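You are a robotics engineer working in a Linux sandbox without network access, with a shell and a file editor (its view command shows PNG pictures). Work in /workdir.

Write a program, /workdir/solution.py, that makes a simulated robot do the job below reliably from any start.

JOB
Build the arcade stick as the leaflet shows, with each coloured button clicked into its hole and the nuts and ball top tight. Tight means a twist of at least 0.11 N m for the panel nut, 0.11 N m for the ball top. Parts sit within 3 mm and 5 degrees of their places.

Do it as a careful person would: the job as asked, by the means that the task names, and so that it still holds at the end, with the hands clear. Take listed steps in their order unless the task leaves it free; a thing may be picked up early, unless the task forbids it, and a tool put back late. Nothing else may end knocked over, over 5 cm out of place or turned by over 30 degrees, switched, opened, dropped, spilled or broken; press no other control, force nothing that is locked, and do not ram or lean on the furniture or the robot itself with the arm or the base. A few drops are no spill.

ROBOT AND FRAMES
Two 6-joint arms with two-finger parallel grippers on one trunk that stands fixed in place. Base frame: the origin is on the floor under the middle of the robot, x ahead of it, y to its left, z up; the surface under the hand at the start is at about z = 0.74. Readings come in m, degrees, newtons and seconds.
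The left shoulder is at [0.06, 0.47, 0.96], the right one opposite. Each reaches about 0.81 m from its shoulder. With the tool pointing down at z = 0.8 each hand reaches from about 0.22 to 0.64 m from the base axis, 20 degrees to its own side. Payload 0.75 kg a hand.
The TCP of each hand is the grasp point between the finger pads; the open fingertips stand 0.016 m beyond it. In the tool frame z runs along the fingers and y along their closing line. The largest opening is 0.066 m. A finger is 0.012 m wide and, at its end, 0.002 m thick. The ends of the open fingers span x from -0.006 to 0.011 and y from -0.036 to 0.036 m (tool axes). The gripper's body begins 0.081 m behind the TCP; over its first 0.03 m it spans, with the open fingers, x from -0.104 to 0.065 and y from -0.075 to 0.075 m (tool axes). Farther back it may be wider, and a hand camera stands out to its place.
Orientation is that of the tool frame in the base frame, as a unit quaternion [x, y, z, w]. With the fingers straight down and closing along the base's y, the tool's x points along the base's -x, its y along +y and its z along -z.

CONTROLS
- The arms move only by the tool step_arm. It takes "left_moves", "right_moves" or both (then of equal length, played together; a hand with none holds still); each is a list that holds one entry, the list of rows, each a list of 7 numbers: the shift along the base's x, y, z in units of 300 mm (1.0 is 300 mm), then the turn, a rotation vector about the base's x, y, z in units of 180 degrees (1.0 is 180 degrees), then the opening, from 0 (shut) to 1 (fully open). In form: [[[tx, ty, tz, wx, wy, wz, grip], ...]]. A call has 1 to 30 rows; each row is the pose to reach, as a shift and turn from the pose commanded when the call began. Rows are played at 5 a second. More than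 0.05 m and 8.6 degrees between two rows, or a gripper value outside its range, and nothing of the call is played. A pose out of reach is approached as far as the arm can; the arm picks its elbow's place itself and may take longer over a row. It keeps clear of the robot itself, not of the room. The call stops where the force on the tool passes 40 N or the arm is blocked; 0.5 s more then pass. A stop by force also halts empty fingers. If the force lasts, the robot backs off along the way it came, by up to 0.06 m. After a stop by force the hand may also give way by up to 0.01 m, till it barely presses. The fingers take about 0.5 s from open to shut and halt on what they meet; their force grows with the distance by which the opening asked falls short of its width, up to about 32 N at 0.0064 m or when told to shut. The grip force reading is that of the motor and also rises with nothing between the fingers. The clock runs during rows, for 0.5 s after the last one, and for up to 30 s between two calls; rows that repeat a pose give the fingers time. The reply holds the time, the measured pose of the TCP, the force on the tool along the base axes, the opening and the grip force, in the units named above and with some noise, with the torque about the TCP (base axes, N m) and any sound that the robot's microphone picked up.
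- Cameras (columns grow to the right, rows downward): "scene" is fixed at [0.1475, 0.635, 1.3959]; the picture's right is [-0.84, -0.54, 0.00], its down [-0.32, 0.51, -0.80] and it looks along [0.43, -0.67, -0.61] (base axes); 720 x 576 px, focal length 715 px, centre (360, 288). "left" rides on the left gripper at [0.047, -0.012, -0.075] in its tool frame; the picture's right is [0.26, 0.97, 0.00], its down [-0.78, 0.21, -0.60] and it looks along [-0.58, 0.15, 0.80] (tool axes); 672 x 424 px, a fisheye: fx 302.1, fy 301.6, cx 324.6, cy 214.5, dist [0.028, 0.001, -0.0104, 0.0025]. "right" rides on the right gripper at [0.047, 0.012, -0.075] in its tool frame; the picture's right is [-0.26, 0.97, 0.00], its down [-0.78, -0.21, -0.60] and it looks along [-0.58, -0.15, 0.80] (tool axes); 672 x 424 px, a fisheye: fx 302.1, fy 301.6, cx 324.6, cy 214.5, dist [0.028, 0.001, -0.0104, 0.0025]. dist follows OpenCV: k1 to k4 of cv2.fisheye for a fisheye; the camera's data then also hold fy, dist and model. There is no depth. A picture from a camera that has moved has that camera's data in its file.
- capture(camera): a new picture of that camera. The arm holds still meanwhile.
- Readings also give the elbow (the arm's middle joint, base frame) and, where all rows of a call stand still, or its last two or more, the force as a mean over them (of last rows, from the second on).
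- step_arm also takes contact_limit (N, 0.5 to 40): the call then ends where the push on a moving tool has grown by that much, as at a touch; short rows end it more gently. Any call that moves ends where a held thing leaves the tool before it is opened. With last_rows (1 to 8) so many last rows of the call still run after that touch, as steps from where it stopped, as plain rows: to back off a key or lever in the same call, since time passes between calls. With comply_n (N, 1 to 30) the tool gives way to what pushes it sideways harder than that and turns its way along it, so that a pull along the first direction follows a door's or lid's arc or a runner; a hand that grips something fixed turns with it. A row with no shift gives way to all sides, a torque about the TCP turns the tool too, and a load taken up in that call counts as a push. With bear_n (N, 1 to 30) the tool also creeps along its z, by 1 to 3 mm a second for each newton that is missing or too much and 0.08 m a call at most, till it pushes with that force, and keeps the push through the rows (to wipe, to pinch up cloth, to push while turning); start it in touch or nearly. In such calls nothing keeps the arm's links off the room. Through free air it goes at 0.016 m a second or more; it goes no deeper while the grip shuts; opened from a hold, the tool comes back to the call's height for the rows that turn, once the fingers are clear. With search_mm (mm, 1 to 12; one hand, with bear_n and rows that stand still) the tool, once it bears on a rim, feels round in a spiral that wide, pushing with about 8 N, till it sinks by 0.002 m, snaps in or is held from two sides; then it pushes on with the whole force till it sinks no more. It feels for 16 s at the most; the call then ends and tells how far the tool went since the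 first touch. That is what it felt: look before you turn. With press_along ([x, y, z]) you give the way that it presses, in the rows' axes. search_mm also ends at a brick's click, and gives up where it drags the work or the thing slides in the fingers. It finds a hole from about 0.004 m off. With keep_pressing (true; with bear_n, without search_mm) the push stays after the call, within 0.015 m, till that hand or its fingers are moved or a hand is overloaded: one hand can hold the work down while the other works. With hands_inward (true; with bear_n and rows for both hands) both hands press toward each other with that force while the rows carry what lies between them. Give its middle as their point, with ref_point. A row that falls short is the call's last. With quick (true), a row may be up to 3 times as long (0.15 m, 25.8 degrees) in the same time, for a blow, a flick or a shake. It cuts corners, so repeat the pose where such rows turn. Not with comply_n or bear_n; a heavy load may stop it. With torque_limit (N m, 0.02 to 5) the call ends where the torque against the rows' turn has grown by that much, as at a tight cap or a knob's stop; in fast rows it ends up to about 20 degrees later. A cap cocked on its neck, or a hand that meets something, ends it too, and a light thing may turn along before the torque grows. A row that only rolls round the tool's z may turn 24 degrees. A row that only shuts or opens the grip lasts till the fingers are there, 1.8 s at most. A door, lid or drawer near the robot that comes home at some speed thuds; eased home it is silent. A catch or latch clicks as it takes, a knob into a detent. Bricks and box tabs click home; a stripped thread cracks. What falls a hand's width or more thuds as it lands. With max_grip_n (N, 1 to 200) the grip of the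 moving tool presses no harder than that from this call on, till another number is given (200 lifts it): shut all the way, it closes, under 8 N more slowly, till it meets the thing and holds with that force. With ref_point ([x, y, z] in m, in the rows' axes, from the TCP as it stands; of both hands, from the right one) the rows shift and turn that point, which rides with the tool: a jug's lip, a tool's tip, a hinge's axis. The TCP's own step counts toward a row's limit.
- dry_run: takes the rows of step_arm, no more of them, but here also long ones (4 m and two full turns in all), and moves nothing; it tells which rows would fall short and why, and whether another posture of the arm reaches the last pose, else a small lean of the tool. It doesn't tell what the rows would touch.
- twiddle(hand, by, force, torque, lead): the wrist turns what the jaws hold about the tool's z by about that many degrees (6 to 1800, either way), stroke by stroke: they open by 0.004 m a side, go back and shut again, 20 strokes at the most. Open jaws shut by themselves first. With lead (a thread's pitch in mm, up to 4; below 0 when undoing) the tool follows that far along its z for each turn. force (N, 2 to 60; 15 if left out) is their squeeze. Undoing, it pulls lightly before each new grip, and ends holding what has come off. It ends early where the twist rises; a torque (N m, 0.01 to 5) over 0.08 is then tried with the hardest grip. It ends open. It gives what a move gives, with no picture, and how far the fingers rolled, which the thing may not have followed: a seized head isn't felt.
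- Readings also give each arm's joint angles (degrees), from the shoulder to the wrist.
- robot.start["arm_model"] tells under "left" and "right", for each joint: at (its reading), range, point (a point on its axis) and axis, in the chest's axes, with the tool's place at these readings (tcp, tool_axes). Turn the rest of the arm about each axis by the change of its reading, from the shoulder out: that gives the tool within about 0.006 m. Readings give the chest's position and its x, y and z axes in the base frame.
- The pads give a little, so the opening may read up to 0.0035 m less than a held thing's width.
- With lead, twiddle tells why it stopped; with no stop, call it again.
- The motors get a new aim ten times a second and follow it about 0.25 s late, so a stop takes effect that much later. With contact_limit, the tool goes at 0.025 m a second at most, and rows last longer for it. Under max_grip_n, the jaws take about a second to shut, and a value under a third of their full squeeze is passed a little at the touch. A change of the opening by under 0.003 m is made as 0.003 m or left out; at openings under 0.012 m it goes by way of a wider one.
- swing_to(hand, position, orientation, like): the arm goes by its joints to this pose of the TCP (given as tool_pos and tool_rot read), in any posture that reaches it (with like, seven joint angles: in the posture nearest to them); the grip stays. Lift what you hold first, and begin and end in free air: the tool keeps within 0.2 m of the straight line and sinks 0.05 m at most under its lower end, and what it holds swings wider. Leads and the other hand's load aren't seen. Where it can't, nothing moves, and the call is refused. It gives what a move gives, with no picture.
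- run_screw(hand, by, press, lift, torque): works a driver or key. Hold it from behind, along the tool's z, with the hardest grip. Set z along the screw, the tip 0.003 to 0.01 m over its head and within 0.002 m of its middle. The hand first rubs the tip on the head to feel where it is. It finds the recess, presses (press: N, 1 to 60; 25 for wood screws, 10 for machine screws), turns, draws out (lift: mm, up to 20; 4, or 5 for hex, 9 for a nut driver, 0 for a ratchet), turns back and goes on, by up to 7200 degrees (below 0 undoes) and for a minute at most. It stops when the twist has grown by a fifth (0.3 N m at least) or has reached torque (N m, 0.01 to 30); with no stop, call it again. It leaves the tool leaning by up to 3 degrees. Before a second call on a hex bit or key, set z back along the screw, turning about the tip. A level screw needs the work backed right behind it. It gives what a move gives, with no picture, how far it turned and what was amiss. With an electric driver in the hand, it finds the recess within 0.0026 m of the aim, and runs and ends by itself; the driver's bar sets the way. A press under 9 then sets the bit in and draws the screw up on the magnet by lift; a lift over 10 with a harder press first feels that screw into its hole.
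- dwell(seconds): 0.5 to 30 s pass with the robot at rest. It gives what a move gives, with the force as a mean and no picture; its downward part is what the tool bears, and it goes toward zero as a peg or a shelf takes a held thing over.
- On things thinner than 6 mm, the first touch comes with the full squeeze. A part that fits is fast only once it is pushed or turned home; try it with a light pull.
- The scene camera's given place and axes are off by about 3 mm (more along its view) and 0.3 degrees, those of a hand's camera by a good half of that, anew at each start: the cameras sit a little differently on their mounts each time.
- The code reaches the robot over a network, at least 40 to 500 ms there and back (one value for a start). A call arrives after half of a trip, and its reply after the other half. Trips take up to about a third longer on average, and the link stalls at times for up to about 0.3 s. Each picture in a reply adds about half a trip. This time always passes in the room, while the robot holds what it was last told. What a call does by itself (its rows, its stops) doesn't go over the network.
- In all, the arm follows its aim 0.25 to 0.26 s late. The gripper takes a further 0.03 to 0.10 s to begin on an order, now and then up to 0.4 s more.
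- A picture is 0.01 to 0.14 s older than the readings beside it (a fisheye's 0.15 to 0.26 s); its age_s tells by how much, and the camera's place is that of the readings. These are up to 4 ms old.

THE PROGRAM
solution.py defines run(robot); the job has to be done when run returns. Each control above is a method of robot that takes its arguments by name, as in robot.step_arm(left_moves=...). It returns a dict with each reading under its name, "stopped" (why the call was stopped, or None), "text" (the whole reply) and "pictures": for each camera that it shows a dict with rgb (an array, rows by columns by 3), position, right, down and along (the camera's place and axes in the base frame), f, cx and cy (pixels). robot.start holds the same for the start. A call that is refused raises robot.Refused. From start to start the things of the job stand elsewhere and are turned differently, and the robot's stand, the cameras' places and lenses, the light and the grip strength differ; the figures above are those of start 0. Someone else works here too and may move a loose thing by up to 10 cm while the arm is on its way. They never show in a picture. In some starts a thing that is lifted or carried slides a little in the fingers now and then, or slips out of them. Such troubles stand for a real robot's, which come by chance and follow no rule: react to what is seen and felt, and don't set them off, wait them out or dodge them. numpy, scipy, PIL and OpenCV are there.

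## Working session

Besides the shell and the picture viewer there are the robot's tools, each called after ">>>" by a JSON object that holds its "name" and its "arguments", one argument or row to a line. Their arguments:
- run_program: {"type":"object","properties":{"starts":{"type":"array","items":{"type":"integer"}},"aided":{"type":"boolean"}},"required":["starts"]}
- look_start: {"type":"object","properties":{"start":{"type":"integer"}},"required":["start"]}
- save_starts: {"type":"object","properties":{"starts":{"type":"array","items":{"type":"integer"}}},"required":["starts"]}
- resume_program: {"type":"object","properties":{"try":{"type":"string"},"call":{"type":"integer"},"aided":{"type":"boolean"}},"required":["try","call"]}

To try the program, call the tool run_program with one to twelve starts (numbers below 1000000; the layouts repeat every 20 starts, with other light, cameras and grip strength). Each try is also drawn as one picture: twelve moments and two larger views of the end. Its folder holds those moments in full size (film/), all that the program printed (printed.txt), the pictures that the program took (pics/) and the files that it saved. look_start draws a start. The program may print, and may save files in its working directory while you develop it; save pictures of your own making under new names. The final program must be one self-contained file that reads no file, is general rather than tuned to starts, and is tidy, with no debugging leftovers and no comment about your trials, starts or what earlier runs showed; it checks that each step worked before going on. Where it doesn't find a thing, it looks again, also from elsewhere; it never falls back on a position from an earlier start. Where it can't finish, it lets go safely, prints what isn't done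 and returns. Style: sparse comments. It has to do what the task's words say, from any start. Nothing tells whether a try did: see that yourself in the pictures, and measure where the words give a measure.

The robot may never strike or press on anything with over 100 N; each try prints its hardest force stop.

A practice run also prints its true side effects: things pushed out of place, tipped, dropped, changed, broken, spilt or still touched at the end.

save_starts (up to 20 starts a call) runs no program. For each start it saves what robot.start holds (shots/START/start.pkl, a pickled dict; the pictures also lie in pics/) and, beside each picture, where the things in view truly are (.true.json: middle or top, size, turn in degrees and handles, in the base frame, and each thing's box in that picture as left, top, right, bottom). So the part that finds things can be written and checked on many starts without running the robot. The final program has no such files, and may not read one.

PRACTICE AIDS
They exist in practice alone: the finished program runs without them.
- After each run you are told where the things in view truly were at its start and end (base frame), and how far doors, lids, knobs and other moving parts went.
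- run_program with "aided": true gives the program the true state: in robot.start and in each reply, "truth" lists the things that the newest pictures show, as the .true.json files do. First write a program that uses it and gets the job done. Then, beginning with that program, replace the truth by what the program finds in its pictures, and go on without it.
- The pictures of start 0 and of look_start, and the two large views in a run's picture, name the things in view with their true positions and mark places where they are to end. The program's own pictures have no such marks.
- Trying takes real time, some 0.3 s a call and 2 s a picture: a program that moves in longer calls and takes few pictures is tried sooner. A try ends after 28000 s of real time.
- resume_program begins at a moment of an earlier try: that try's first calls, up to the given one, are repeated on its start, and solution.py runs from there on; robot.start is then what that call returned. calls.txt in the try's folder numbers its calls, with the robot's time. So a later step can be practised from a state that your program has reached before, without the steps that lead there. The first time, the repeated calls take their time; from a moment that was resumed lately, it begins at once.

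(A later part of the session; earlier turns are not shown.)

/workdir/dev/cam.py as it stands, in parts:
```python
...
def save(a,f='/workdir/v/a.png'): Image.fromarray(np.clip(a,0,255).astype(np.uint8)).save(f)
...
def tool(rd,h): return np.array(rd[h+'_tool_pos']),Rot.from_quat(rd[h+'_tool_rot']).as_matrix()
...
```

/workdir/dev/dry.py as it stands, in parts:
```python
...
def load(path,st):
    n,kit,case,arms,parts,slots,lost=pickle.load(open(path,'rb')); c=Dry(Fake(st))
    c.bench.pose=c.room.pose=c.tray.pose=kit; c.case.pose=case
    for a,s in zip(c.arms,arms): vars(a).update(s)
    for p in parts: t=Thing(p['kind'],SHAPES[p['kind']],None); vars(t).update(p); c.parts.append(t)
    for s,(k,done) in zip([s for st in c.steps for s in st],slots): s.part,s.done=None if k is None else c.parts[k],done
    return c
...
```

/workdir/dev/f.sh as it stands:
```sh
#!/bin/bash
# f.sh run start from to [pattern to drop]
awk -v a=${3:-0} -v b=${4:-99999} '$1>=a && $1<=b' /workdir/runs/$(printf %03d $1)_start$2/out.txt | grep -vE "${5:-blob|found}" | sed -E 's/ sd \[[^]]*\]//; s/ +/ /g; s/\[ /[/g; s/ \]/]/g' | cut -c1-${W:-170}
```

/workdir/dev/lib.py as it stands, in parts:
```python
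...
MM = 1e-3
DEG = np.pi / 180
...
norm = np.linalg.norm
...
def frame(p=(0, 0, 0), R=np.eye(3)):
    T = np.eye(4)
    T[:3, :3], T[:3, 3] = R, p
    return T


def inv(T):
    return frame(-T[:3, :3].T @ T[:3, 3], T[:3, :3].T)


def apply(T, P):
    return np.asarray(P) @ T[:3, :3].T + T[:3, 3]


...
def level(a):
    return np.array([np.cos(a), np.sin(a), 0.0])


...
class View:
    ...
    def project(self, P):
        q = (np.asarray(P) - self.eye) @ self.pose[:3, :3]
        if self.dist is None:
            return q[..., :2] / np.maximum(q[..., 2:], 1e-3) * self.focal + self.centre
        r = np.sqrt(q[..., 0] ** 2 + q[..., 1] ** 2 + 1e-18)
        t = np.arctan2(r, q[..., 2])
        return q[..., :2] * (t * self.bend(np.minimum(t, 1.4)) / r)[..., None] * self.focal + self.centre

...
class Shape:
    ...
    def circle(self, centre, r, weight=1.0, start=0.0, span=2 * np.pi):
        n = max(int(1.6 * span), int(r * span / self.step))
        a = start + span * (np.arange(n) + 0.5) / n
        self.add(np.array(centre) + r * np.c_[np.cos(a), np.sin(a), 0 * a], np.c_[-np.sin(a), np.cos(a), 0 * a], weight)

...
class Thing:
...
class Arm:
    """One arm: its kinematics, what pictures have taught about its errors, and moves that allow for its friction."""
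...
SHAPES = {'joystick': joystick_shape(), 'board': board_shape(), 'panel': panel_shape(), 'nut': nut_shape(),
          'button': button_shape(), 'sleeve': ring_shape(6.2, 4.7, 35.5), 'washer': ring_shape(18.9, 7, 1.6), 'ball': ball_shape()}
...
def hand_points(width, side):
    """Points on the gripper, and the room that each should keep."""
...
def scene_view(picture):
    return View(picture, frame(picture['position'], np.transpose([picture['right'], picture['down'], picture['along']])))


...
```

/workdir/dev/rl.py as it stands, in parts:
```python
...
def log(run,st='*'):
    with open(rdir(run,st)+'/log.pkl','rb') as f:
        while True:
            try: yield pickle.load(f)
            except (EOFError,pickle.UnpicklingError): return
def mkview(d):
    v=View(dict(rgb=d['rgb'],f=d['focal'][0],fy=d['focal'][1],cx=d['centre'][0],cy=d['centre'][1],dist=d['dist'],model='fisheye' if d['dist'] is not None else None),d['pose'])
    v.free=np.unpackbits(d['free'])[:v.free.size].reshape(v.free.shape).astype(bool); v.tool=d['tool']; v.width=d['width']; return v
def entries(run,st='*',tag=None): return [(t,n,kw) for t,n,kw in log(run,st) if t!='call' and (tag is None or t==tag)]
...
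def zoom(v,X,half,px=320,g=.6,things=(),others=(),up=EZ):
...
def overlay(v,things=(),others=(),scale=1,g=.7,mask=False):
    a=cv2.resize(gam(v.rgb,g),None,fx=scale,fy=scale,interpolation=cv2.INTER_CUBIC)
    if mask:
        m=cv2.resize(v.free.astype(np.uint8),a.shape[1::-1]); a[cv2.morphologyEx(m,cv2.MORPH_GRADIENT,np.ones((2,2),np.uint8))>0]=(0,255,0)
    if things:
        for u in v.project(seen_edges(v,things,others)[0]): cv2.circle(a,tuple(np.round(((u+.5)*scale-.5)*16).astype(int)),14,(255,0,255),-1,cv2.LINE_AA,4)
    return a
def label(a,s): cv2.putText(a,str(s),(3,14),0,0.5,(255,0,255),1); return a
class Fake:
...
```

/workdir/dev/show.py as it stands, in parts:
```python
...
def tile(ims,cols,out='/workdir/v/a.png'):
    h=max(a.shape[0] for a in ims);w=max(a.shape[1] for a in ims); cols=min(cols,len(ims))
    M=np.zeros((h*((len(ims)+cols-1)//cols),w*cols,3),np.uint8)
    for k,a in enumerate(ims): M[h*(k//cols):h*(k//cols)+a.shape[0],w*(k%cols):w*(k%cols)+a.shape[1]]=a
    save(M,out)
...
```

```bash
cd /workdir/dev; awk '$1>=121 && $1<=143' /workdir/runs/034_start7/out.txt | cut -c1-140; cat > t71.py <<'E'
from rl import *
E_=[(n,kw) for t,n,kw in entries(34,'7','look') if n in (125,129,132,243,247,250,1503,1523)]
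ims=[label(overlay(mkview(kw['view'])),n) for n,kw in E_]
save(tile([cv2.resize(a,None,fx=.6,fy=.6) for a in ims],3))
E
python3 t71.py; sed -n 1,30p show.py
```

```text
121 look right [-169.49 -130.44  902.92] innov [ 0.11 -0.42  0.23 -0.14 -0.03  0.05] n 403 sh 0.71 sd [0.22 0.22 0.33] 
121 blob [-191.  -67.  794.] white joy:0.59/200/t1
121 found joystick [-190.5  -66.7  793.3] t0 s0.59
121 blob [-177. -371.  752.] red bal:0.55/28/t0
121 blob [  39. -341.  752.] white nut:0.21/-9/t1
121 blob [  69. -101.  812.] white nut:0.20/-7/t2
121 blob [-60. 262. 779.] white nut:0.28/-1/t1
121 blob [-81. 115. 762.] white 
121 blob [-168.   55.  762.] white 
121 blob [-231.  -83.  752.] white nut:0.25/-5/t2
121 blob [-30. 268. 779.] white 
121 blob [ -99. -344.  752.] white nut:0.23/-5/t2
121 blob [ -87. -116.  762.] white nut:0.14/-21/t3
121 blob [ -90. -359.  752.] white nut:0.34/3/t2
121 blob [-27. 235. 779.] white nut:0.28/-1/t1
121 blob [-150. -248.  762.] white 
121 blob [-90. 157. 762.] white 
121 blob [-171.  121.  762.] white 
121 blob [ -21. -374.  752.] white nut:0.20/0/t0
121 blob [-180. -188.  762.] white 
121 blob [-117. -116.  762.] white 
121 blob [-216.  -20.  752.] white nut:0.27/-3/t1
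121 blob [-144. -314.  762.] white nut:0.72/35/t2
121 blob [-111. -161.  762.] white 
121 blob [-219.   19.  752.] white nut:0.27/-4/t2
121 blob [-204. -332.  752.] white bal:0.18/-19/t0
121 blob [  -3. -254.  767.] black 
121 blob [-216.   61.  752.] white nut:0.27/-4/t2
121 blob [ -60. -200.  767.] black 
121 blob [ -60. -254.  767.] white 
121 blob [  54. -257.  767.] black 
121 blob [-273. -200.  752.] white nut:0.17/-12/t1
121 blob [-270.  -56.  752.] black nut:0.23/-8/t0
121 blob [ 69. 103. 812.] white 
121 blob [-219.  103.  752.] white nut:0.19/-9/t1
121 blob [ 84. 148. 762.] white nut:0.11/-6/t0
121 blob [-222.  184.  752.] white nut:0.18/-7/t1
121 blob [ 78. 133. 762.] white 
121 blob [   0. -206.  767.] black nut:0.36/4/t1
121 blob [ -81. -161.  762.] white nut:0.06/-6/t0
121 blob [-219.  142.  752.] white nut:0.19/-9/t1
121 blob [ -66. -314.  762.] white nut:0.26/-3/t1
121 blob [ 21.  34. 770.] white nut:0.16/-8/t0
121 blob [-171. -107.  762.] white nut:0.26/-3/t0
121 blob [-171.  262.  762.] white nut:0.13/-9/t0
121 blob [-108.  235.  779.] blue 
121 blob [-99.  19. 762.] white nut:0.16/-6/t1
121 blob [-96.  -8. 762.] white nut:0.20/-3/t0
121 blob [-267.  157.  752.] white nut:0.16/-10/t0
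121 blob [ 84. 208. 762.] blue 
121 blob [ 81. 229. 779.] white 
121 blob [-273.  -14.  752.] white nut:0.16/-15/t1
121 blob [ 75.  16. 812.] white nut:0.16/-8/t2
121 blob [-273. -140.  752.] white nut:0.15/-15/t1
121 blob [-165.  241.  762.] white nut:0.11/-9/t0
121 blob [-177. -371.  752.] red bal:0.55/28/t0
121 blob [  39. -341.  752.] white nut:0.49/16/t42
121 blob [  69. -101.  812.] white nut:0.42/7/t41
121 blob [-60. 262. 779.] white nut:0.43/7/t114
121 blob [-81. 115. 762.] white nut:0.36/4/t131
121 blob [-168.   55.  762.] white nut:0.35/3/t92
121 blob [-231.  -83.  752.] white nut:0.34/3/t58
121 blob [-30. 268. 779.] white nut:0.40/5/t128
121 blob [ -99. -344.  752.] white nut:0.34/3/t133
121 blob [ -87. -116.  762.] white nut:0.30/1/t107
125 look right [-206.24 -362.56  832.24] innov [-1.06 -1.29  0.04 -0.05  0.01  0.05] n 63 sh 0.93 sd [0.61 0.43 1.32] 
129 look right [-176.29 -375.56  840.88] innov [ 0.36 -0.47 -0.31 -0.02 -0.09  0.2 ] n 99 sh 0.63 sd [1.09 0.79 1.69] 
132 look right [-182.52 -415.42  831.34] innov [-0.71 -0.96 -0.68  0.32  0.06  0.05] n 224 sh 0.65 sd [0.66 0.76 0.74] 
132 blob [-170. -377.  751.] white nut:0.13/-14/t126
136 look right [  11.99 -320.31  832.43] innov [-0.66  0.61  0.72  0.05  0.08  0.1 ] n 149 sh 0.79 sd [1.27 0.58 0.99] 
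140 look right [  40.03 -335.42  841.87] innov [-0.69  0.03 -0.72  0.18 -0.08  0.01] n 354 sh 0.73 sd [0.2  0.13 0.37] 
143 look right [  29.11 -373.36  832.56] innov [-0.97 -2.36  2.04 -0.05  0.17  0.15] n 187 sh 0.73 sd [1.11 0.62 0.88] 
143 blob [  48. -338.  752.] white nut:0.52/25/t42
143 found nut [  47.7 -338.2  752.6] t42 s0.52
143 blob [-60. 262. 779.] white 
143 blob [-228.  -83.  752.] white 
143 blob [-81. 115. 762.] white 
143 blob [-168.   55.  762.] white 
143 blob [  69. -101.  812.] white 
143 blob [-30. 268. 779.] white 
143 blob [ -87. -116.  762.] white 
143 blob [-147. -251.  762.] white 
143 blob [-27. 235. 779.] white 
143 blob [ -99. -344.  752.] white 
143 blob [-90. 157. 762.] white 
143 blob [-171.  121.  762.] white 
143 blob [ -90. -359.  752.] white 
143 blob [-180. -188.  762.] white 
143 blob [  30. -344.  752.] white 
143 blob [-273. -197.  752.] white 
143 blob [-117. -116.  762.] white 
143 blob [-141. -317.  762.] white 
143 blob [ -18. -380.  752.] white 
143 blob [-216.  -20.  752.] white 
143 blob [-219.   19.  752.] white 
143 blob [ -24. -353.  752.] white bal:0.21/-15/t0
143 blob [  -3. -254.  767.] black 
143 blob [-111. -161.  762.] white 
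143 blob [-204. -335.  752.] white 
143 blob [-216.   61.  752.] white 
143 blob [-267. -416.  752.] white 
143 blob [  54. -257.  767.] black 
143 blob [ -60. -200.  767.] black 
143 blob [-270.  -56.  752.] black 
143 blob [ 69. 103. 812.] white 
143 blob [-219.  103.  752.] white 
143 blob [ 84. 148. 762.] white 
143 blob [-222.  184.  752.] white 
143 blob [-291. -395.  752.] black 
143 blob [ -60. -254.  767.] white bal:0.46/14/t0
143 blob [ 78. 133. 762.] white 
143 blob [-219.  142.  752.] white 
143 blob [ -81. -161.  762.] white 
143 blob [   0. -209.  767.] white 
143 blob [-168. -374.  752.] white 
143 blob [-237. -449.  752.] white 
143 blob [-171. -107.  762.] white 
143 blob [ -66. -317.  762.] white 
143 blob [-171.  262.  762.] white 
143 blob [-108.  235.  779.] blue 
143 blob [ 24.  37. 770.] white 
143 blob [-282. -281.  752.] white 
143 blob [-99.  19. 762.] white 
143 blob [-282. -302.  752.] white 
143 blob [-96.  -8. 762.] white 
143 blob [-267.  157.  752.] white 
143 blob [ 84. 208. 762.] blue 
143 blob [ 81. 229. 779.] white 
143 blob [-273.  -14.  752.] white 
143 blob [ 75.  16. 812.] white 
143 blob [-273. -140.  752.] white 
143 blob [-165.  241.  762.] white 
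import sys
from cam import *
from PIL import ImageDraw
def show(run,ids,cols=3,scale=1,crop=None,g=1.0,out='/workdir/v/a.png'):
    P=pics(run); ims=[]
    if ids is None: ids=list(P)
    for i in ids:
        a=P[i]['rgb']
        if crop: a=a[crop[1]:crop[3],crop[0]:crop[2]]
        a=cv2.resize(gam(a,g),None,fx=scale,fy=scale,interpolation=cv2.INTER_CUBIC); cv2.putText(a,str(i),(3,16),0,0.55,(255,0,255),2); ims.append(a)
    tile(ims,cols,out)
def tile(ims,cols,out='/workdir/v/a.png'):
    h=max(a.shape[0] for a in ims);w=max(a.shape[1] for a in ims); cols=min(cols,len(ims))
    M=np.zeros((h*((len(ims)+cols-1)//cols),w*cols,3),np.uint8)
    for k,a in enumerate(ims): M[h*(k//cols):h*(k//cols)+a.shape[0],w*(k%cols):w*(k%cols)+a.shape[1]]=a
    save(M,out)
if __name__=='__main__':
    kw=dict(a.split('=') for a in sys.argv[2:]); kw={k:eval(v) for k,v in kw.items()}
    ids=kw.pop('ids',None)
    if isinstance(ids,str): ids=[i for i,p in pics(int(sys.argv[1])).items() if p['cam']==ids]
    show(int(sys.argv[1]),ids,**kw)Traceback (most recent call last):
  File "/workdir/dev/t71.py", line 4, in <module>
    save(tile([cv2.resize(a,None,fx=.6,fy=.6) for a in ims],3))
    ~~~~^^^^^^^^^^^^^^^^^^^^^^^^^^^^^^^^^^^^^^^^^^^^^^^^^^^^^^^
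  File "/workdir/dev/cam.py", line 37, in save
    def save(a,f='/workdir/v/a.png'): Image.fromarray(np.clip(a,0,255).astype(np.uint8)).save(f)
                                                      ~~~~~~~^^^^^^^^^
    return _wrapfunc(a, 'clip', a_min, a_max, out=out, **kwargs)
    return _wrapit(obj, method, *args, **kwds)
    result = getattr(arr, method)(*args, **kwds)
    return um.clip(a, min, max, out=out, **kwargs)
           ~~~~~~~^^^^^^^^^^^^^^^^^^^^^^^^^^^^^^^^
TypeError: '>=' not supported between instances of 'NoneType' and 'int'
```

View /workdir/v/a.png

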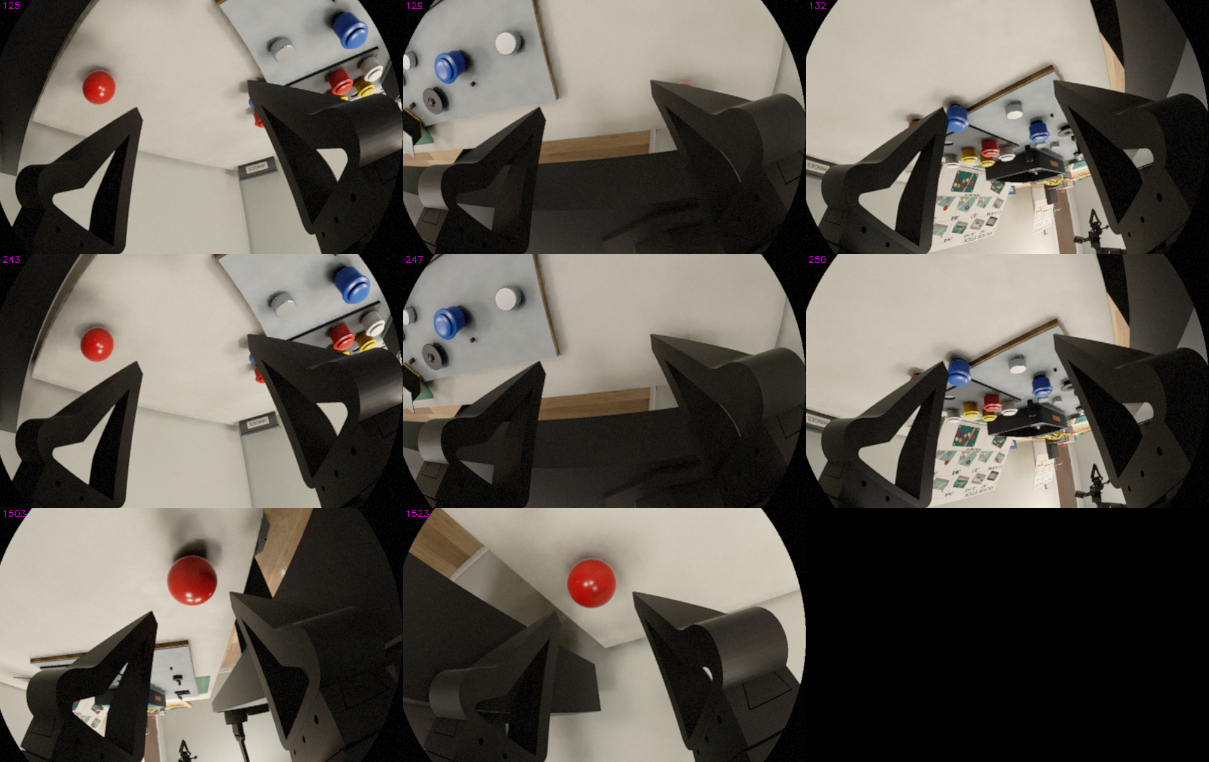

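```bash
cd /workdir/dev; python3 - <<'E'
from rl import *
for t,n,kw in log(34,'7'):
    if t=='call' and n in (1503,1504,1525,1543):
        print(n,kw['name']); print('\n'.join(l[:420] for l in kw['reply']['text'].split('\n') if not l.startswith('left') and 'truth' not in l[:8] and 'chest' not in l))
E
```

```text
1503 capture
taken
1504 step_arm
clock: 3572.6
right_tool_pos: [0.2403, -0.4627, 0.7982]
right_tool_rot: [0.743, -0.61, -0.22, -0.169]
right_wrist_force: [3.2, -2.2, 2.8]
right_ft_torque: [0.1, 0.26, 0.2]
right_gripper_width: 0.045
right_grasp_force: 0.2
right_joint angles: [-25.2, 10.2, 0.0, 147.4, 33.6, 49.0, -154.8]
right_elbow: [0.1608, -0.5179, 1.245]
right hand out of reach, approached as far as the arm can: row 5 (row 5: the arm would meet the robot's body; short by 0.004 m and 0.0 degrees)
right joints allow a turn about the tool's z of: [250.0, -20.0]
hardest press of base, trunk or arm so far: 33 N
1525 step_arm
clock: 3624.7
right_tool_pos: [0.242, -0.4811, 0.7994]
right_tool_rot: [0.731, 0.619, -0.221, 0.181]
right_wrist_force: [7.2, 4.3, 5.4]
right_ft_torque: [-0.12, 0.64, -0.49]
right_gripper_width: 0.045
right_grasp_force: 0.1
right_joint angles: [25.6, 10.2, 0.0, 147.9, -35.9, 49.0, 155.4]
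right_elbow: [0.1611, -0.422, 1.2449]
right hand out of reach, approached as far as the arm can: row 4 (row 4: the arm would meet the robot's body; short by 0.003 m and 0.0 degrees)
right joints allow a turn about the tool's z of: [20.0, -10.0]
hardest press of base, trunk or arm so far: 33 N
1543 step_arm
clock: 3672.3
right_tool_pos: [0.2389, -0.473, 0.8195]
right_tool_rot: [0.68, -0.678, -0.211, -0.183]
right_wrist_force: [5.5, -2.2, 7.3]
right_ft_torque: [-0.06, 0.8, 0.24]
right_gripper_width: 0.045
right_grasp_force: 0.0
right_joint angles: [-30.5, 4.0, 0.0, 148.9, 33.9, 52.2, -147.8]
right_elbow: [0.1291, -0.5111, 1.2549]
right hand out of reach, approached as far as the arm can: row 25 (row 25: the arm would meet the robot's body; short by 0.009 m and 0.0 degrees)
right joints allow a turn about the tool's z of: [160.0, 0.0]
hardest press of base, trunk or arm so far: 33 N
```

```bash
cd /workdir/dev; cat > t72.py <<'E'
from rl import *
import sys
for st in sys.argv[2:]:
    last=None
    for t,n,kw in log(int(sys.argv[1]),st):
        if t=='call':
            l=[l for l in kw['reply']['text'].split('\n') if 'hardest' in l]
            if l and l!=last: print(st,n,l,kw['reply'].get('left_joint angles'),kw['reply'].get('right_joint angles'),kw['reply'].get('left_tool_pos'),kw['reply'].get('right_tool_pos')); last=l
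E
python3 t72.py 34 7 0 9 17; python3 - <<'E'
import pickle
s=pickle.load(open('/workdir/shots/7/start.pkl','rb'))
print(s.keys()); print(s['arm_model']['right'])
E
```

```text
7 186 ['hardest press of base, trunk or arm so far: 33 N'] [10.3, -8.3, 0.0, 115.3, 0.5, 72.9, -1.7] [34.5, -38.6, 0.0, 160.0, -30.6, 59.5, 106.1] [0.3573, 0.4138, 0.9779] [0.2125, -0.4715, 0.8961]
9 342 ['stops so far: 1, the hardest at 40 N'] [48.4, 49.3, 0.0, 76.4, -39.0, 67.7, 121.6] [8.6, -9.3, 0.0, 116.1, 2.2, 71.3, 2.3] [0.4709, 0.1826, 0.7747] [0.3598, -0.4176, 0.9795]
dict_keys(['stopped', 'text', 'clock', 'left_tool_pos', 'left_tool_rot', 'left_wrist_force', 'left_ft_torque', 'left_gripper_width', 'left_grasp_force', 'left_joint angles', 'left_elbow', 'right_tool_pos', 'right_tool_rot', 'right_wrist_force', 'right_ft_torque', 'right_gripper_width', 'right_grasp_force', 'right_joint angles', 'right_elbow', 'chest position', 'chest axes', 'pictures', 'arm_model'])
{'at': [27.58, -20.72, 0.0, 117.8, -0.01, 83.7, 27.43], 'range': [[-175.0, 175.0], [-104.0, 70.0], [0.0, 0.0], [2.0, 178.0], [-175.0, 175.0], [-105.0, 126.0], [-175.0, 175.0]], 'point': [[0.06, -0.47, -0.048], [0.06, -0.47, 0.0], [0.06, -0.47, 0.0], [0.0153, -0.4934, 0.3017], [0.1912, -0.4015, 0.277], [0.2792, -0.3555, 0.2647], [0.2779, -0.3562, 0.16]], 'axis': [[0.0, 0.0, 1.0], [-0.463, 0.8863, 0.0], [0.0, 0.0, 0.0], [-0.463, 0.8863, 0.0], [0.8796, 0.4595, -0.1231], [-0.4631, 0.8863, -0.0002], [-0.0119, -0.0064, -0.9999]], 'slides': [False, False, False, False, False, False, False], 'tcp': [0.2769, -0.3568, 0.065], 'tool_axes': [[-0.9999, -0.0018, 0.0111], [-0.0019, 1.0, -0.0064], [-0.0111, -0.0064, -0.9999]]}
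```

```bash
cd /workdir/dev; python3 -c "
from rl import *
a=np.array(__import__('PIL.Image').Image.open('/workdir/runs/034_start7/film/09_3634s.png').convert('RGB')); print(a.shape); save(gam(a,.5))"
```

```text
(400, 640, 3)
```

View /workdir/v/a.png

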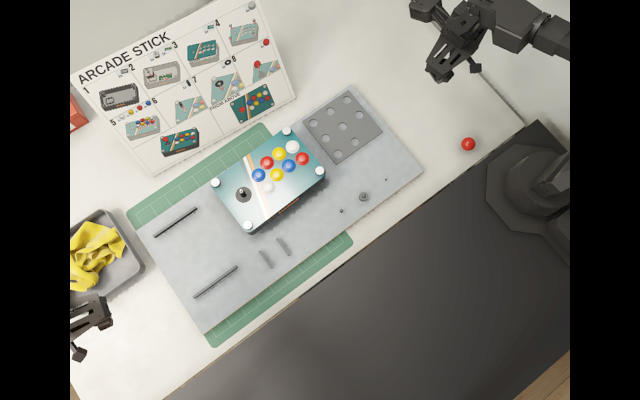

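```bash
cd /workdir/dev; cat > t73.py <<'E'
from rl import *
arm=Arm(Fake(7),'right'); print(arm.links, arm.crook/DEG, arm.shoulder)
for t,n,kw in log(34,'7'):
    if t=='call' and kw['name']!='capture' and (n in (183,185,186,1504,1525,1543,1561,1579,1597,1615,1633)):
        r=kw['reply']; T=frame(r['right_tool_pos'],Rotation.from_quat(r['right_tool_rot']).as_matrix())
        P0=hand_points(r['right_gripper_width'],1)[0]; P=apply(T,P0); d=norm((P-arm.shoulder)[:,:2],axis=1); k=d.argmin()
        w=T[:3,3]-arm.links[2]*T[:3,2]
        print(n,'min r %.3f'%d[k],'z %.3f'%P[k,2],P0[k]*1e3,'wrist r %.3f z %.3f'%(norm((w-arm.shoulder)[:2]),w[2]),r['right_joint angles'],r['right_wrist_force'])
E
python3 t73.py; python3 - <<'E'
from rl import *
s=Fake(7).start; print(s['pictures'].keys())
v=scene_view(s['pictures']['scene'])
a=cv2.resize(gam(v.rgb,.4),None,fx=1.5,fy=1.5)
for z,c in ((0.74,(255,0,0)),(0.80,(0,255,0)),(0.86,(0,0,255)),(0.92,(255,255,0))):
    for r in (0.05,0.1):
        for t in np.linspace(0,6.28,40):
            u=v.project(np.array([0.06,-0.47,z])+r*level(t))*1.5; cv2.circle(a,tuple(u.astype(int)),1,c,-1)
save(a)
E
```

```text
(np.float64(0.30588975138111446), np.float64(0.3000476962084529), np.float64(0.19971747544969617)) 11.226068837335552 [ 0.06 -0.47  0.96]
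183 min r 0.131 z 1.003 [ 67.  14. -83.] wrist r 0.204 z 1.116 [-7.2, -22.2, 0.0, 141.1, -1.5, 64.7, -0.2] [1.6, -0.3, 1.0]
185 min r 0.130 z 1.003 [ 67.  14. -83.] wrist r 0.204 z 1.116 [-7.3, -22.3, 0.0, 141.1, -1.5, 64.8, -0.3] [1.2, -0.4, -2.2]
186 min r 0.052 z 0.972 [  22.  -75. -100.] wrist r 0.115 z 1.075 [34.5, -38.6, 0.0, 160.0, -30.6, 59.5, 106.1] [20.4, -2.3, -6.9]
1504 min r 0.120 z 0.879 [-22.  72. -80.] wrist r 0.226 z 0.967 [-25.2, 10.2, 0.0, 147.4, 33.6, 49.0, -154.8] [3.2, -2.2, 2.8]
1525 min r 0.119 z 0.879 [-22. -72. -80.] wrist r 0.224 z 0.966 [25.6, 10.2, 0.0, 147.9, -35.9, 49.0, 155.4] [7.2, 4.3, 5.4]
1543 min r 0.114 z 0.901 [-22.  72. -80.] wrist r 0.217 z 0.988 [-30.5, 4.0, 0.0, 148.9, 33.9, 52.2, -147.8] [5.5, -2.2, 7.3]
1561 min r 0.106 z 0.939 [ -22.   75. -100.] wrist r 0.201 z 1.009 [-32.7, -3.5, 0.0, 151.3, 35.2, 54.0, -140.5] [2.4, -1.5, 4.5]
1579 min r 0.105 z 0.942 [ -22.   75. -100.] wrist r 0.200 z 1.013 [-32.8, -4.6, 0.0, 151.4, 34.6, 54.9, -140.0] [1.0, -1.3, 3.6]
1597 min r 0.112 z 0.918 [ -22.  -75. -100.] wrist r 0.208 z 0.990 [27.7, 2.5, 0.0, 150.6, -38.5, 50.5, 148.0] [5.1, 2.2, 6.7]
1615 min r 0.104 z 0.942 [ -22.   75. -100.] wrist r 0.200 z 1.013 [-33.1, -4.6, 0.0, 151.4, 34.4, 55.1, -140.2] [1.0, -1.9, 3.1]
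1633 min r 0.105 z 0.941 [ -22.   75. -100.] wrist r 0.200 z 1.012 [-33.0, -4.4, 0.0, 151.5, 35.0, 54.6, -140.2] [2.7, -2.8, 6.4]
dict_keys(['scene', 'right', 'left'])
```

View /workdir/v/a.png

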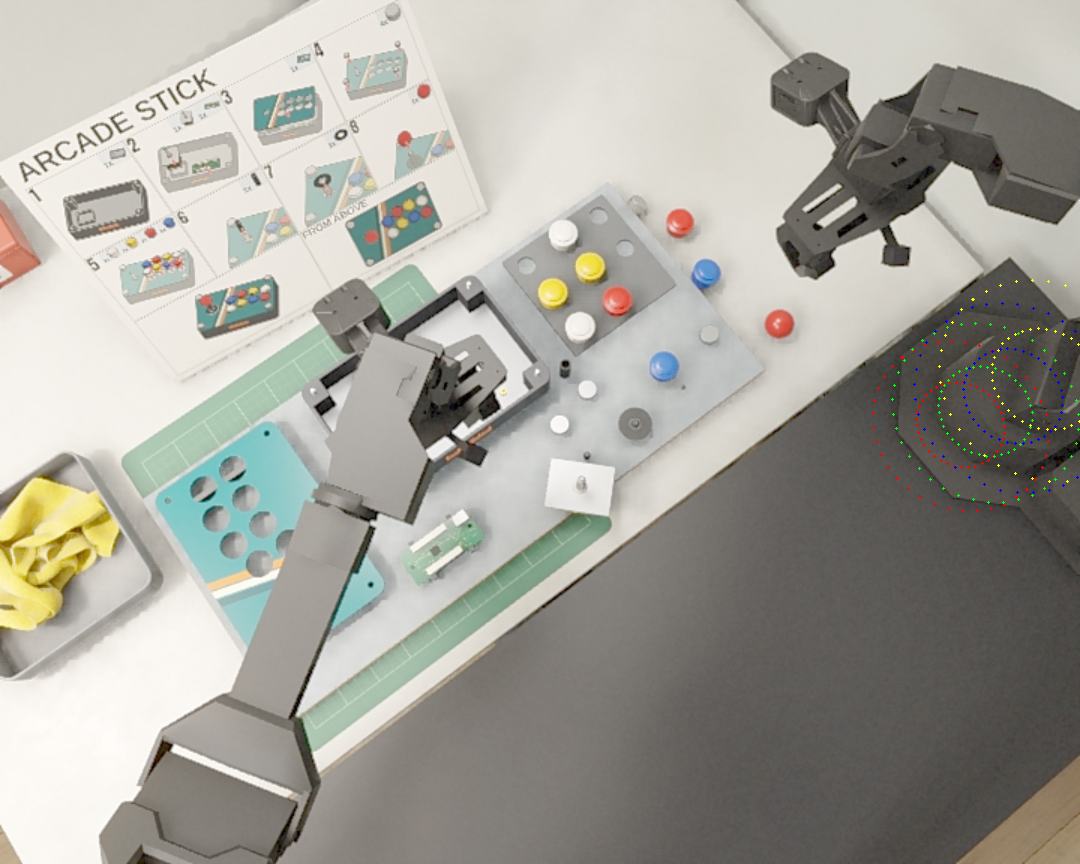

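```bash
cd /workdir/dev; ./f.sh 34 7 514 860 | grep -E "stroke|sweep|SLOT|sits|pull|rests|blocked" | sed -E 's/stroke ([0-9.]+) \[[^]]*\] /st \1 /' | cut -c1-120
```

```text
514 sits [0.23 0.12 1.09 0.57 0.04 0.]
514 SLOT nut [64. -104.] clock 1265.4 real 897 cpu 106
539 rests [0.71 0.27 7.53 -0.11 -0.24 0.03]
541 pull [-3.01 -1.27 0.79] [-5.1 -4.4 -9.]
542 pull [-2.92 -1.26 1.48] [3.2 3. -9.4]
546 sits [-0.56 -0.47 7.25 0.36 -0.05 20.]
546 sweep right 31 15.000000000000018
554 st 0.42 [2.3 -1.9 -0.77 0.7 0.05 -0.6] [-5.3 -7.04 -0.8] -0.05 0
558 st 0.83 [3.84 -3.09 -0.6 0.6 -0.16 -0.69] [-3.25 -6.06 -0.39] -0.07 0
562 st 1.25 [2.88 -1.82 -0.48 0.65 -0.31 -0.16] [-2.62 -4.92 -2.08] 0.02 0
566 st 1.67 [3.85 -2.65 -0.42 0.59 -0.22 -0.63] [-2.63 -4.64 -0.3] -0.00 0
570 st 2.08 [3.53 -2.73 -0.33 0.7 -0.21 -0.47] [-4.06 -6.54 -0.76] -0.00 0
574 st 2.50 [2.57 -2.44 -1.03 0.82 -0.23 -0.36] [-2.32 -4.71 -3.06] -0.00 0
578 st 2.92 [3.75 -2.73 0.1 0.69 -0.23 -0.79] [-3.91 -6.61 -1.34] -0.05 0
582 st 3.33 [3.26 -2.44 -0.49 0.79 -0.28 -0.15] [-2.78 -5.12 -1.51] 0.03 0
586 st 3.75 [4.14 -3.15 -0.67 0.57 -0.26 -0.9] [-3.23 -5.93 -0.72] -0.08 0
590 st 4.17 [4.16 -3.06 0.11 0.56 -0.19 -0.71] [-3.59 -6.02 -1.44] -0.04 0
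594 st 4.58 [3.61 -3.02 -0.29 0.65 -0.28 -0.43] [-2.7 -5.1 -0.61] -0.02 0
598 st 5.00 [4.2 -3.39 0.03 0.85 -0.19 -0.68] [-3.5 -5.52 -0.92] -0.06 0
602 st 5.42 [3.86 -3.37 -0.7 0.86 -0.32 -0.63] [-3.05 -6.24 -0.36] -0.07 0
606 st 5.83 [4.26 -3.26 0.26 0.86 -0.06 -0.67] [-3.68 -6.26 -0.95] -0.01 0
610 st 6.25 [1.31 0.42 -0.11 0.59 0.19 0.62] [-5.17 -6.37 -0.24] 0.28 1
614 st 6.67 [1.88 0.5 -0.26 0.87 -0.01 0.5] [-4.28 -5.01 -1.65] 0.27 2
626 sits [0.52 -0.46 1.09 0.63 -0.21 -0.]
626 SLOT nut [-64. 104.] clock 1637.5 real 1228 cpu 112
652 rests [0.6 0.06 9.54 0.21 -0.2 -0.08]
654 pull [-1.98 -1.19 -0.1] [3.2 6.1 0.9]
655 pull [-4.71 -2.82 0.19] [-3.9 -5.4 -7.5]
659 sits [0.12 -1.09 6.53 0.36 0.03 -30.]
659 sweep left 37 0.0
669 st 0.50 [-1.86 -1.79 -0.01 -0.14 -0.1 -0.13] [4.26 -5.33 -0.34] 0.01 0
673 st 1.00 [-1.24 -1.3 0.43 -0.17 -0.18 -0.06] [3.75 -5.03 -0.27] 0.01 0
677 st 1.50 [-1.56 -1.77 -0.22 -0.16 0.02 -0.18] [3.49 -4.44 0.16] -0.04 0
681 st 2.00 [-2.26 -1.81 -0.08 -0.24 -0.04 -0.16] [3.36 -4.6 -0.08] -0.03 0
685 st 2.50 [-1.58 -1.38 -0.22 -0.27 -0.18 -0.05] [4.28 -5.44 -0.03] -0.05 0
689 st 3.00 [-2.07 -1.6 -0.27 -0.42 -0.05 -0.21] [4.11 -6.15 -0.07] -0.04 0
693 st 3.50 [-2.06 -1.48 0.58 -0.16 0.03 -0.09] [3.57 -4.64 -0.12] 0.03 0
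697 st 4.00 [-2.18 -1.49 -0.85 -0.17 -0.04 -0.06] [3.85 -5.11 -0.02] -0.03 0
701 st 4.50 [-2.17 -1.49 0.07 -0.23 0. 0.03] [3.08 -3.94 -0.39] -0.03 0
705 st 5.00 [-1.97 -1.03 -0.88 -0.29 -0.1 -0.17] [3.78 -5.07 -4.15] -0.01 0
709 st 5.50 [-1.48 -1.01 0.37 -0.15 0.01 -0.05] [3.07 -4.24 -0.14] -0.02 0
713 st 6.00 [-1.59 -0.34 -0.28 -0.29 0.04 0.81] [4.03 -5.69 0.01] 0.24 1
725 sits [0.45 0.12 1.39 0.74 -0.08 0.]
725 SLOT nut [64. 104.] clock 1987.1 real 1519 cpu 117
773 rests [0.24 0.41 5.51 0.1 0.1 0.22]
775 pull [-1.33 0.64 0.13] [-0.8 -0.2 -4.1]
776 pull [-2.9 1.25 0.92] [3. -2. -9.1]
780 sits [-0.49 0.65 7.86 -0.2 -0.44 170.]
780 sweep left 31 15.000000000000018
788 st 0.42 [0.35 1.6 -0.73 0.25 0.07 0.26] [-7.38 5.52 -0.69] 0.10 0
792 st 0.83 [1.05 1.69 -0.56 0.11 0.16 0.] [-7.97 5.61 -0.6] 0.03 0
796 st 1.25 [1.33 1.39 -0.27 -0.02 0.14 0.05] [-7.76 5.28 0.78] 0.01 0
800 st 1.67 [1.22 0.51 -0.1 -0.11 0.01 0.04] [-6.84 4.35 -0.1] 0.07 0
804 st 2.08 [1.03 0.8 0.18 -0.1 -0.04 -0.25] [-6.27 4.19 0.09] 0.00 0
808 st 2.50 [1.36 0.98 -0.37 0.07 0.12 -0.1] [-7.25 4.76 0.37] 0.05 0
812 st 2.92 [1.42 1.39 -0.58 -0.05 0.07 0.26] [-6.33 4.42 -0.12] 0.10 0
816 st 3.33 [1.45 0.88 -0.2 0.16 0.21 -0.11] [-7.52 5.13 0.37] 0.02 0
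820 st 3.75 [1.8 2.3 -0.63 -0.05 -0.02 0.36] [-8.1 6.36 1.] 0.11 0
824 st 4.17 [1.85 0.96 -0.37 -0.07 -0. 0.05] [-5.28 3.09 0.] -0.01 0
828 st 4.58 [1.9 0.89 -0.98 -0.07 -0.02 -0.03] [-6.17 4. -1.59] 0.03 0
832 st 5.00 [2. 1.08 -0.4 0.09 -0.21 0.41] [-5.81 3.8 -1.23] 0.12 0
836 st 5.42 [1.8 1. -0.42 -0.02 -0.07 0.03] [-6.38 4.31 -0.43] 0.01 0
840 st 5.83 [1.93 1.38 -0.26 0.15 -0.15 0.03] [-5.64 4.17 -0.14] 0.05 0
844 st 6.25 [1.7 2.1 0.22 0.26 0.15 0.83] [-6.95 5.16 0.05] 0.20 1
848 st 6.67 [1.31 2.3 -0.51 0.04 0.1 1.] [-7.04 5.25 0.2] 0.26 2
860 sits [0.74 -0.07 1.19 0.22 0.03 -0.]
860 SLOT blue button [20. 14.] clock 2417.4 real 1861 cpu 130
```

```bash
cd /workdir/dev; ./f.sh 34 7 1106 1275 | grep -vE "settle" | cut -c1-120 | head -90
```

```text
1106 SLOT blue button [-6. -56.] clock 2836.5 real 2165 cpu 146
1106 truth [('joystick ', [0.447, 0.058, 0.801], -88.0, 0), ('top panel', [0.446, -0.011, 0.801], -88.0, 0), ('panel nut
1106 PLAN blue button [-72.5 -344.2 755.5] t9 s0.58 right cost 0.23 lean 5
1109 look right [-69.24 -349.57 807.38] innov [-0.06 -1.69 0.47 0.02 0.01 0.91] n 156 sh 0.88 
1109 refit button [1.69 -1.11 -0.04 0.01 0.02 0.14] n 97 sh 0.41 -> [-70.11 -342.99 740.74]
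1112 sink [-70.46 -350.77 787.97] lag 0.1 [1.4 0.2 2.2]
1113 sink [-70.53 -350.97 781.12] lag -0.8 [0.7 -0.2 2.2]
1114 sink [-71.08 -350.8 776.97] lag -1.0 [0. -0.9 1.9]
1114 at pick err [-0.57 -0.68 -0.35 -0.04 0.25 0.32] -0.00034704159180376504
1115 shut width 31.7 of 33.0 14.8
1117 look right [-66.6 -349.51 802.91] innov [-1.96 -0.13 0.5 0.09 -0.19 0.11] n 164 sh 0.88 
1117 refit button [-0.93 0.15 0.45 -0.25 -0.9 -0.2] n 87 sh 0.38 -> [-67.48 -341.57 768.51]
1120 look right [-5.44 -54.99 847.96] innov [-0.09 0.66 0.13 -0.04 0.07 -0.27] n 206 sh 0.84 
1120 odd 58 31.200246528986476
1120 refit button [0.2 -0.08 -0.25 0.51 -0.21 -0.01] n 84 sh 0.32 -> [-7.52 -56.39 812.17]
1127 look right [-3.94 -54.35 835.02] innov [-0.07 -0.1 -0.35 -0.03 0.22 0.] n 212 sh 0.81 
1127 refit button [-0.86 -0.39 0.27 -1.39 1.77 -0.1] n 88 sh 0.45 -> [-7.54 -57.3 799.35]
1127 seat 0 off 1.72 [-1.54 -1.29 19.35 -1.42 1.85 -0.25]
1129 seat 0 off 0.43 [0.23 -0.37 20.01 -0.1 0.1 -0.5]
1130 sink [-3.57 -53.95 833.02] lag 0.3 [1.5 0.7 2.5]
1131 sink [-3.51 -53.92 831.1] lag 1.3 [-1. -0.3 6.]
1132 sink [-3.43 -53.84 831.01] lag 4.1 [-2.3 -2.2 10.4]
1132 blocked [0.18 0.17 15.32 0.01 0.09 -0.5]
1135 look right [-3.62 -54.35 834.74] innov [-0.06 0.27 -0.32 -0.64 0.31 0.09] n 215 sh 0.80 
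1135 refit button [-1.1 -0.83 0.03 -3.06 2.95 -0.14] n 88 sh 0.44 -> [-8.07 -58.15 798.9]
1135 seat 1 off 2.43 [-2.07 -2.15 18.9 -3.18 3.25 0.08]
1143 seat 1 off 0.54 [-0.53 -0.01 19.9 0.11 -0.05 0.22]
1144 sink [-4.03 -53.66 835.89] lag 3.0 [-3.4 -1.6 8.9]
1144 blocked [-0.29 0.77 19.93 0.3 -0.11 0.2]
1149 look right [-3.83 -54.41 835.82] innov [0.21 0.01 0.27 0.14 -0.19 -0.36] n 219 sh 0.83 
1149 refit button [0.43 0.45 -0.86 -0.83 0.55 0.] n 88 sh 0.36 -> [-5.52 -55.82 799.22]
1149 seat 2 off 0.82 [0.48 0.18 19.22 -0.72 0.33 -0.07]
1156 seat 2 off 0.12 [0.06 -0.28 19.62 0.01 -0.09 0.14]
1157 sink [-4.2 -55.32 835.7] lag 2.2 [-0.6 0. 7.]
1158 sink [-3.59 -54.74 835.85] lag 5.0 [-1.2 -0.2 10.8]
1158 blocked [0.9 0.47 19. 0.29 -0.29 0.08]
1160 look right [-3.54 -54.75 836.06] innov [0.03 0.13 0.24 0.11 -0.06 -0.11] n 221 sh 0.84 
1160 refit button [-0.36 -0.46 0.18 -0. 0.01 -0.] n 86 sh 0.30 -> [-5.68 -56.19 799.56]
1160 seat 3 off 0.61 [0.32 -0.2 19.56 -0.25 0.17 -0.29]
1161 sink [-3.52 -54.43 835.56] lag 2.4 [-0.1 1.2 10.1]
1162 sink [-3.95 -54.24 834.96] lag 4.4 [-0.4 -0.8 11.4]
1162 blocked [-0.06 0.28 18.31 -0.07 0.08 -0.21]
1166 look right [-4.67 -54.93 836.95] innov [0.12 -0.19 0.17 0.05 -0.04 -0.14] n 215 sh 0.86 
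1166 refit button [-1.14 -1.06 -0.69 -4.03 3.14 -0.03] n 92 sh 0.32 -> [-8.64 -58.77 799.71]
1166 seat 4 off 2.65 [-2.65 -2.76 19.71 -4.2 3.26 -0.01]
1169 seat 4 off 0.43 [-0.27 0.07 21. 0.13 -0.15 0.04]
1170 sink [-4.21 -54.93 836.04] lag 0.4 [0.1 0.9 5.3]
1171 sink [-3.95 -54.57 835.98] lag 3.3 [-2.1 -1.5 10.9]
1171 blocked [0.3 0.66 18.35 0.22 -0.29 0.14]
1173 look right [-3.12 -55.46 837.43] innov [0.78 0.01 -0.24 0.11 0.03 -0.36] n 225 sh 0.88 
1173 refit button [0.15 0.13 0.48 0.55 -0.56 0.03] n 92 sh 0.30 -> [-4.26 -56.11 800.07]
1173 seat 5 off 1.04 [1.74 -0.12 20.07 0.46 -0.44 -0.46]
1175 seat 5 off 0.11 [0.79 -0.43 19.96 -0.09 -0.03 0.07]
1176 sink [-3.36 -55.15 835.77] lag 1.7 [0.7 1.8 6.3]
1177 sink [-2.69 -54.42 835.74] lag 4.4 [-1.5 -0.5 8.5]
1177 blocked [1.49 0.75 18.62 0.27 -0.29 0.02]
1181 look right [-3.88 -54.03 837.76] innov [0.05 0.17 0.03 0.05 0.08 -0.14] n 220 sh 0.89 
1181 refit button [0.28 0.55 -0.52 -0.15 -0.08 0.04] n 89 sh 0.33 -> [-5.71 -54.29 800.17]
1181 seat 6 off 1.00 [0.29 1.71 20.17 -0.05 -0.08 -0.12]
1182 seat 6 off 0.20 [-0.36 1.02 20.34 0.07 -0. 0.]
1183 sink [-4.38 -55.38 835.46] lag 0.5 [0.5 0.8 4.2]
1184 sink [-4.3 -54.6 835.11] lag 3.1 [-3.2 -2.5 8.7]
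1184 blocked [0.01 1.18 17.47 0.25 -0.11 0.02]
1186 look right [-4.31 -56.39 837.9] innov [0.04 -0.24 -0.09 0.04 0.04 -0.19] n 213 sh 0.89 
1186 refit button [-0.01 0.08 0.09 0.16 -0.02 -0.02] n 89 sh 0.33 -> [-6.06 -56.77 800.29]
1186 seat 7 off 0.38 [-0.06 -0.77 20.29 0.33 -0.18 0.07]
1187 sink [-4.88 -57.11 835.51] lag 0.7 [-0.5 -2. 5.1]
1188 sink [-4.59 -56.64 835.55] lag 3.6 [-2.4 -1.4 6.8]
1188 blocked [-0.24 -0.78 18.01 0.36 -0.22 0.08]
1191 look right [-3.12 -54.93 837.23] innov [0.08 0. 0.15 0.08 0.06 -0.15] n 222 sh 0.87 
1191 refit button [0.32 0.15 -0.16 -0.19 0. 0.03] n 90 sh 0.33 -> [-4.6 -55.13 799.67]
1191 seat 8 off 0.65 [1.4 0.86 19.67 -0.14 -0.05 0.06]
1192 sink [-3.27 -55.02 835.76] lag 1.4 [-1.2 0.1 5.3]
1193 sink [-2.97 -54.65 835.61] lag 4.0 [-2. -1.1 12.2]
1193 blocked [1.62 1.19 17.91 -0.03 -0.09 0.1]
1202 look right [-6.28 -55.56 837.77] innov [0.18 0.24 -0.04 0.05 0.07 -0.14] n 211 sh 0.86 
1202 refit button [0.19 0.07 -0.03 -0.11 -0.24 0.08] n 88 sh 0.35 -> [-7.46 -55.5 800.]
1202 seat 9 off 0.45 [-1.46 0.5 20. -0.19 -0.19 -0.04]
1203 sink [-6.05 -55.01 835.77] lag 1.0 [1.1 1.4 1.6]
1204 sink [-6.01 -55.2 834.14] lag 2.3 [-1.5 -1.8 6.6]
1205 sink [-5.81 -54.93 833.98] lag 4.8 [-4.2 -3.8 11.1]
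1205 blocked [-0.94 1.09 16.26 0.05 -0.36 -0.02]
1211 look right [-3.89 -56.78 837.27] innov [-0.18 -0.25 -0.06 0.03 0.09 -0.16] n 218 sh 0.87 
1211 refit button [0.02 0.16 0.46 0.56 -0.89 0.09] n 87 sh 0.35 -> [-5.27 -56.71 799.96]
1211 seat 10 off 0.32 [0.73 -0.71 19.96 0.57 -0.89 0.03]
1212 sink [-3.98 -56.94 835.65] lag 1.4 [-0.6 -0.3 5.3]
1213 sink [-3.67 -56.45 835.59] lag 4.2 [-2.7 -1.7 7.3]
1213 blocked [1.36 -0.01 18.33 0.8 -1.12 0.03]
1217 look right [-4.2 -55.1 836.91] innov [0.29 -0.11 -0.01 0.09 0.04 -0.1] n 220 sh 0.87 
1217 refit button [0.14 0.17 -0.01 -0. -0.07 0.02] n 86 sh 0.34 -> [-5.63 -54.97 799.67]
```

```bash
cd /workdir/dev; cat > t74.py <<'E'
from rl import *
import sys
run,st=int(sys.argv[1]),sys.argv[2]; ids=eval(sys.argv[3]); half=float(sys.argv[4])*MM
En=entries(run,st); ims=[]
for i,(t,n,kw) in enumerate(En):
    if t=='look' and n in ids:
        v=mkview(kw['view']); r=[k for tt,nn,k in En if tt=='refit' and nn==n]
        if not r: ims.append(label(cv2.resize(overlay(v),None,fx=.6,fy=.6),n)); continue
        v.pose=v.tool@inv(v.tool)@v.pose
        th=Thing(r[-1]['kind'],SHAPES[r[-1]['kind']],r[-1]['pose'])
        ims.append(label(zoom(v,th.middle,half,400,things=[th]),n))
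tile(ims,3)
E
python3 t74.py 34 7 "(1109,1117,1120,1127,1149,1186)" 35
```

```text
(no output)
```

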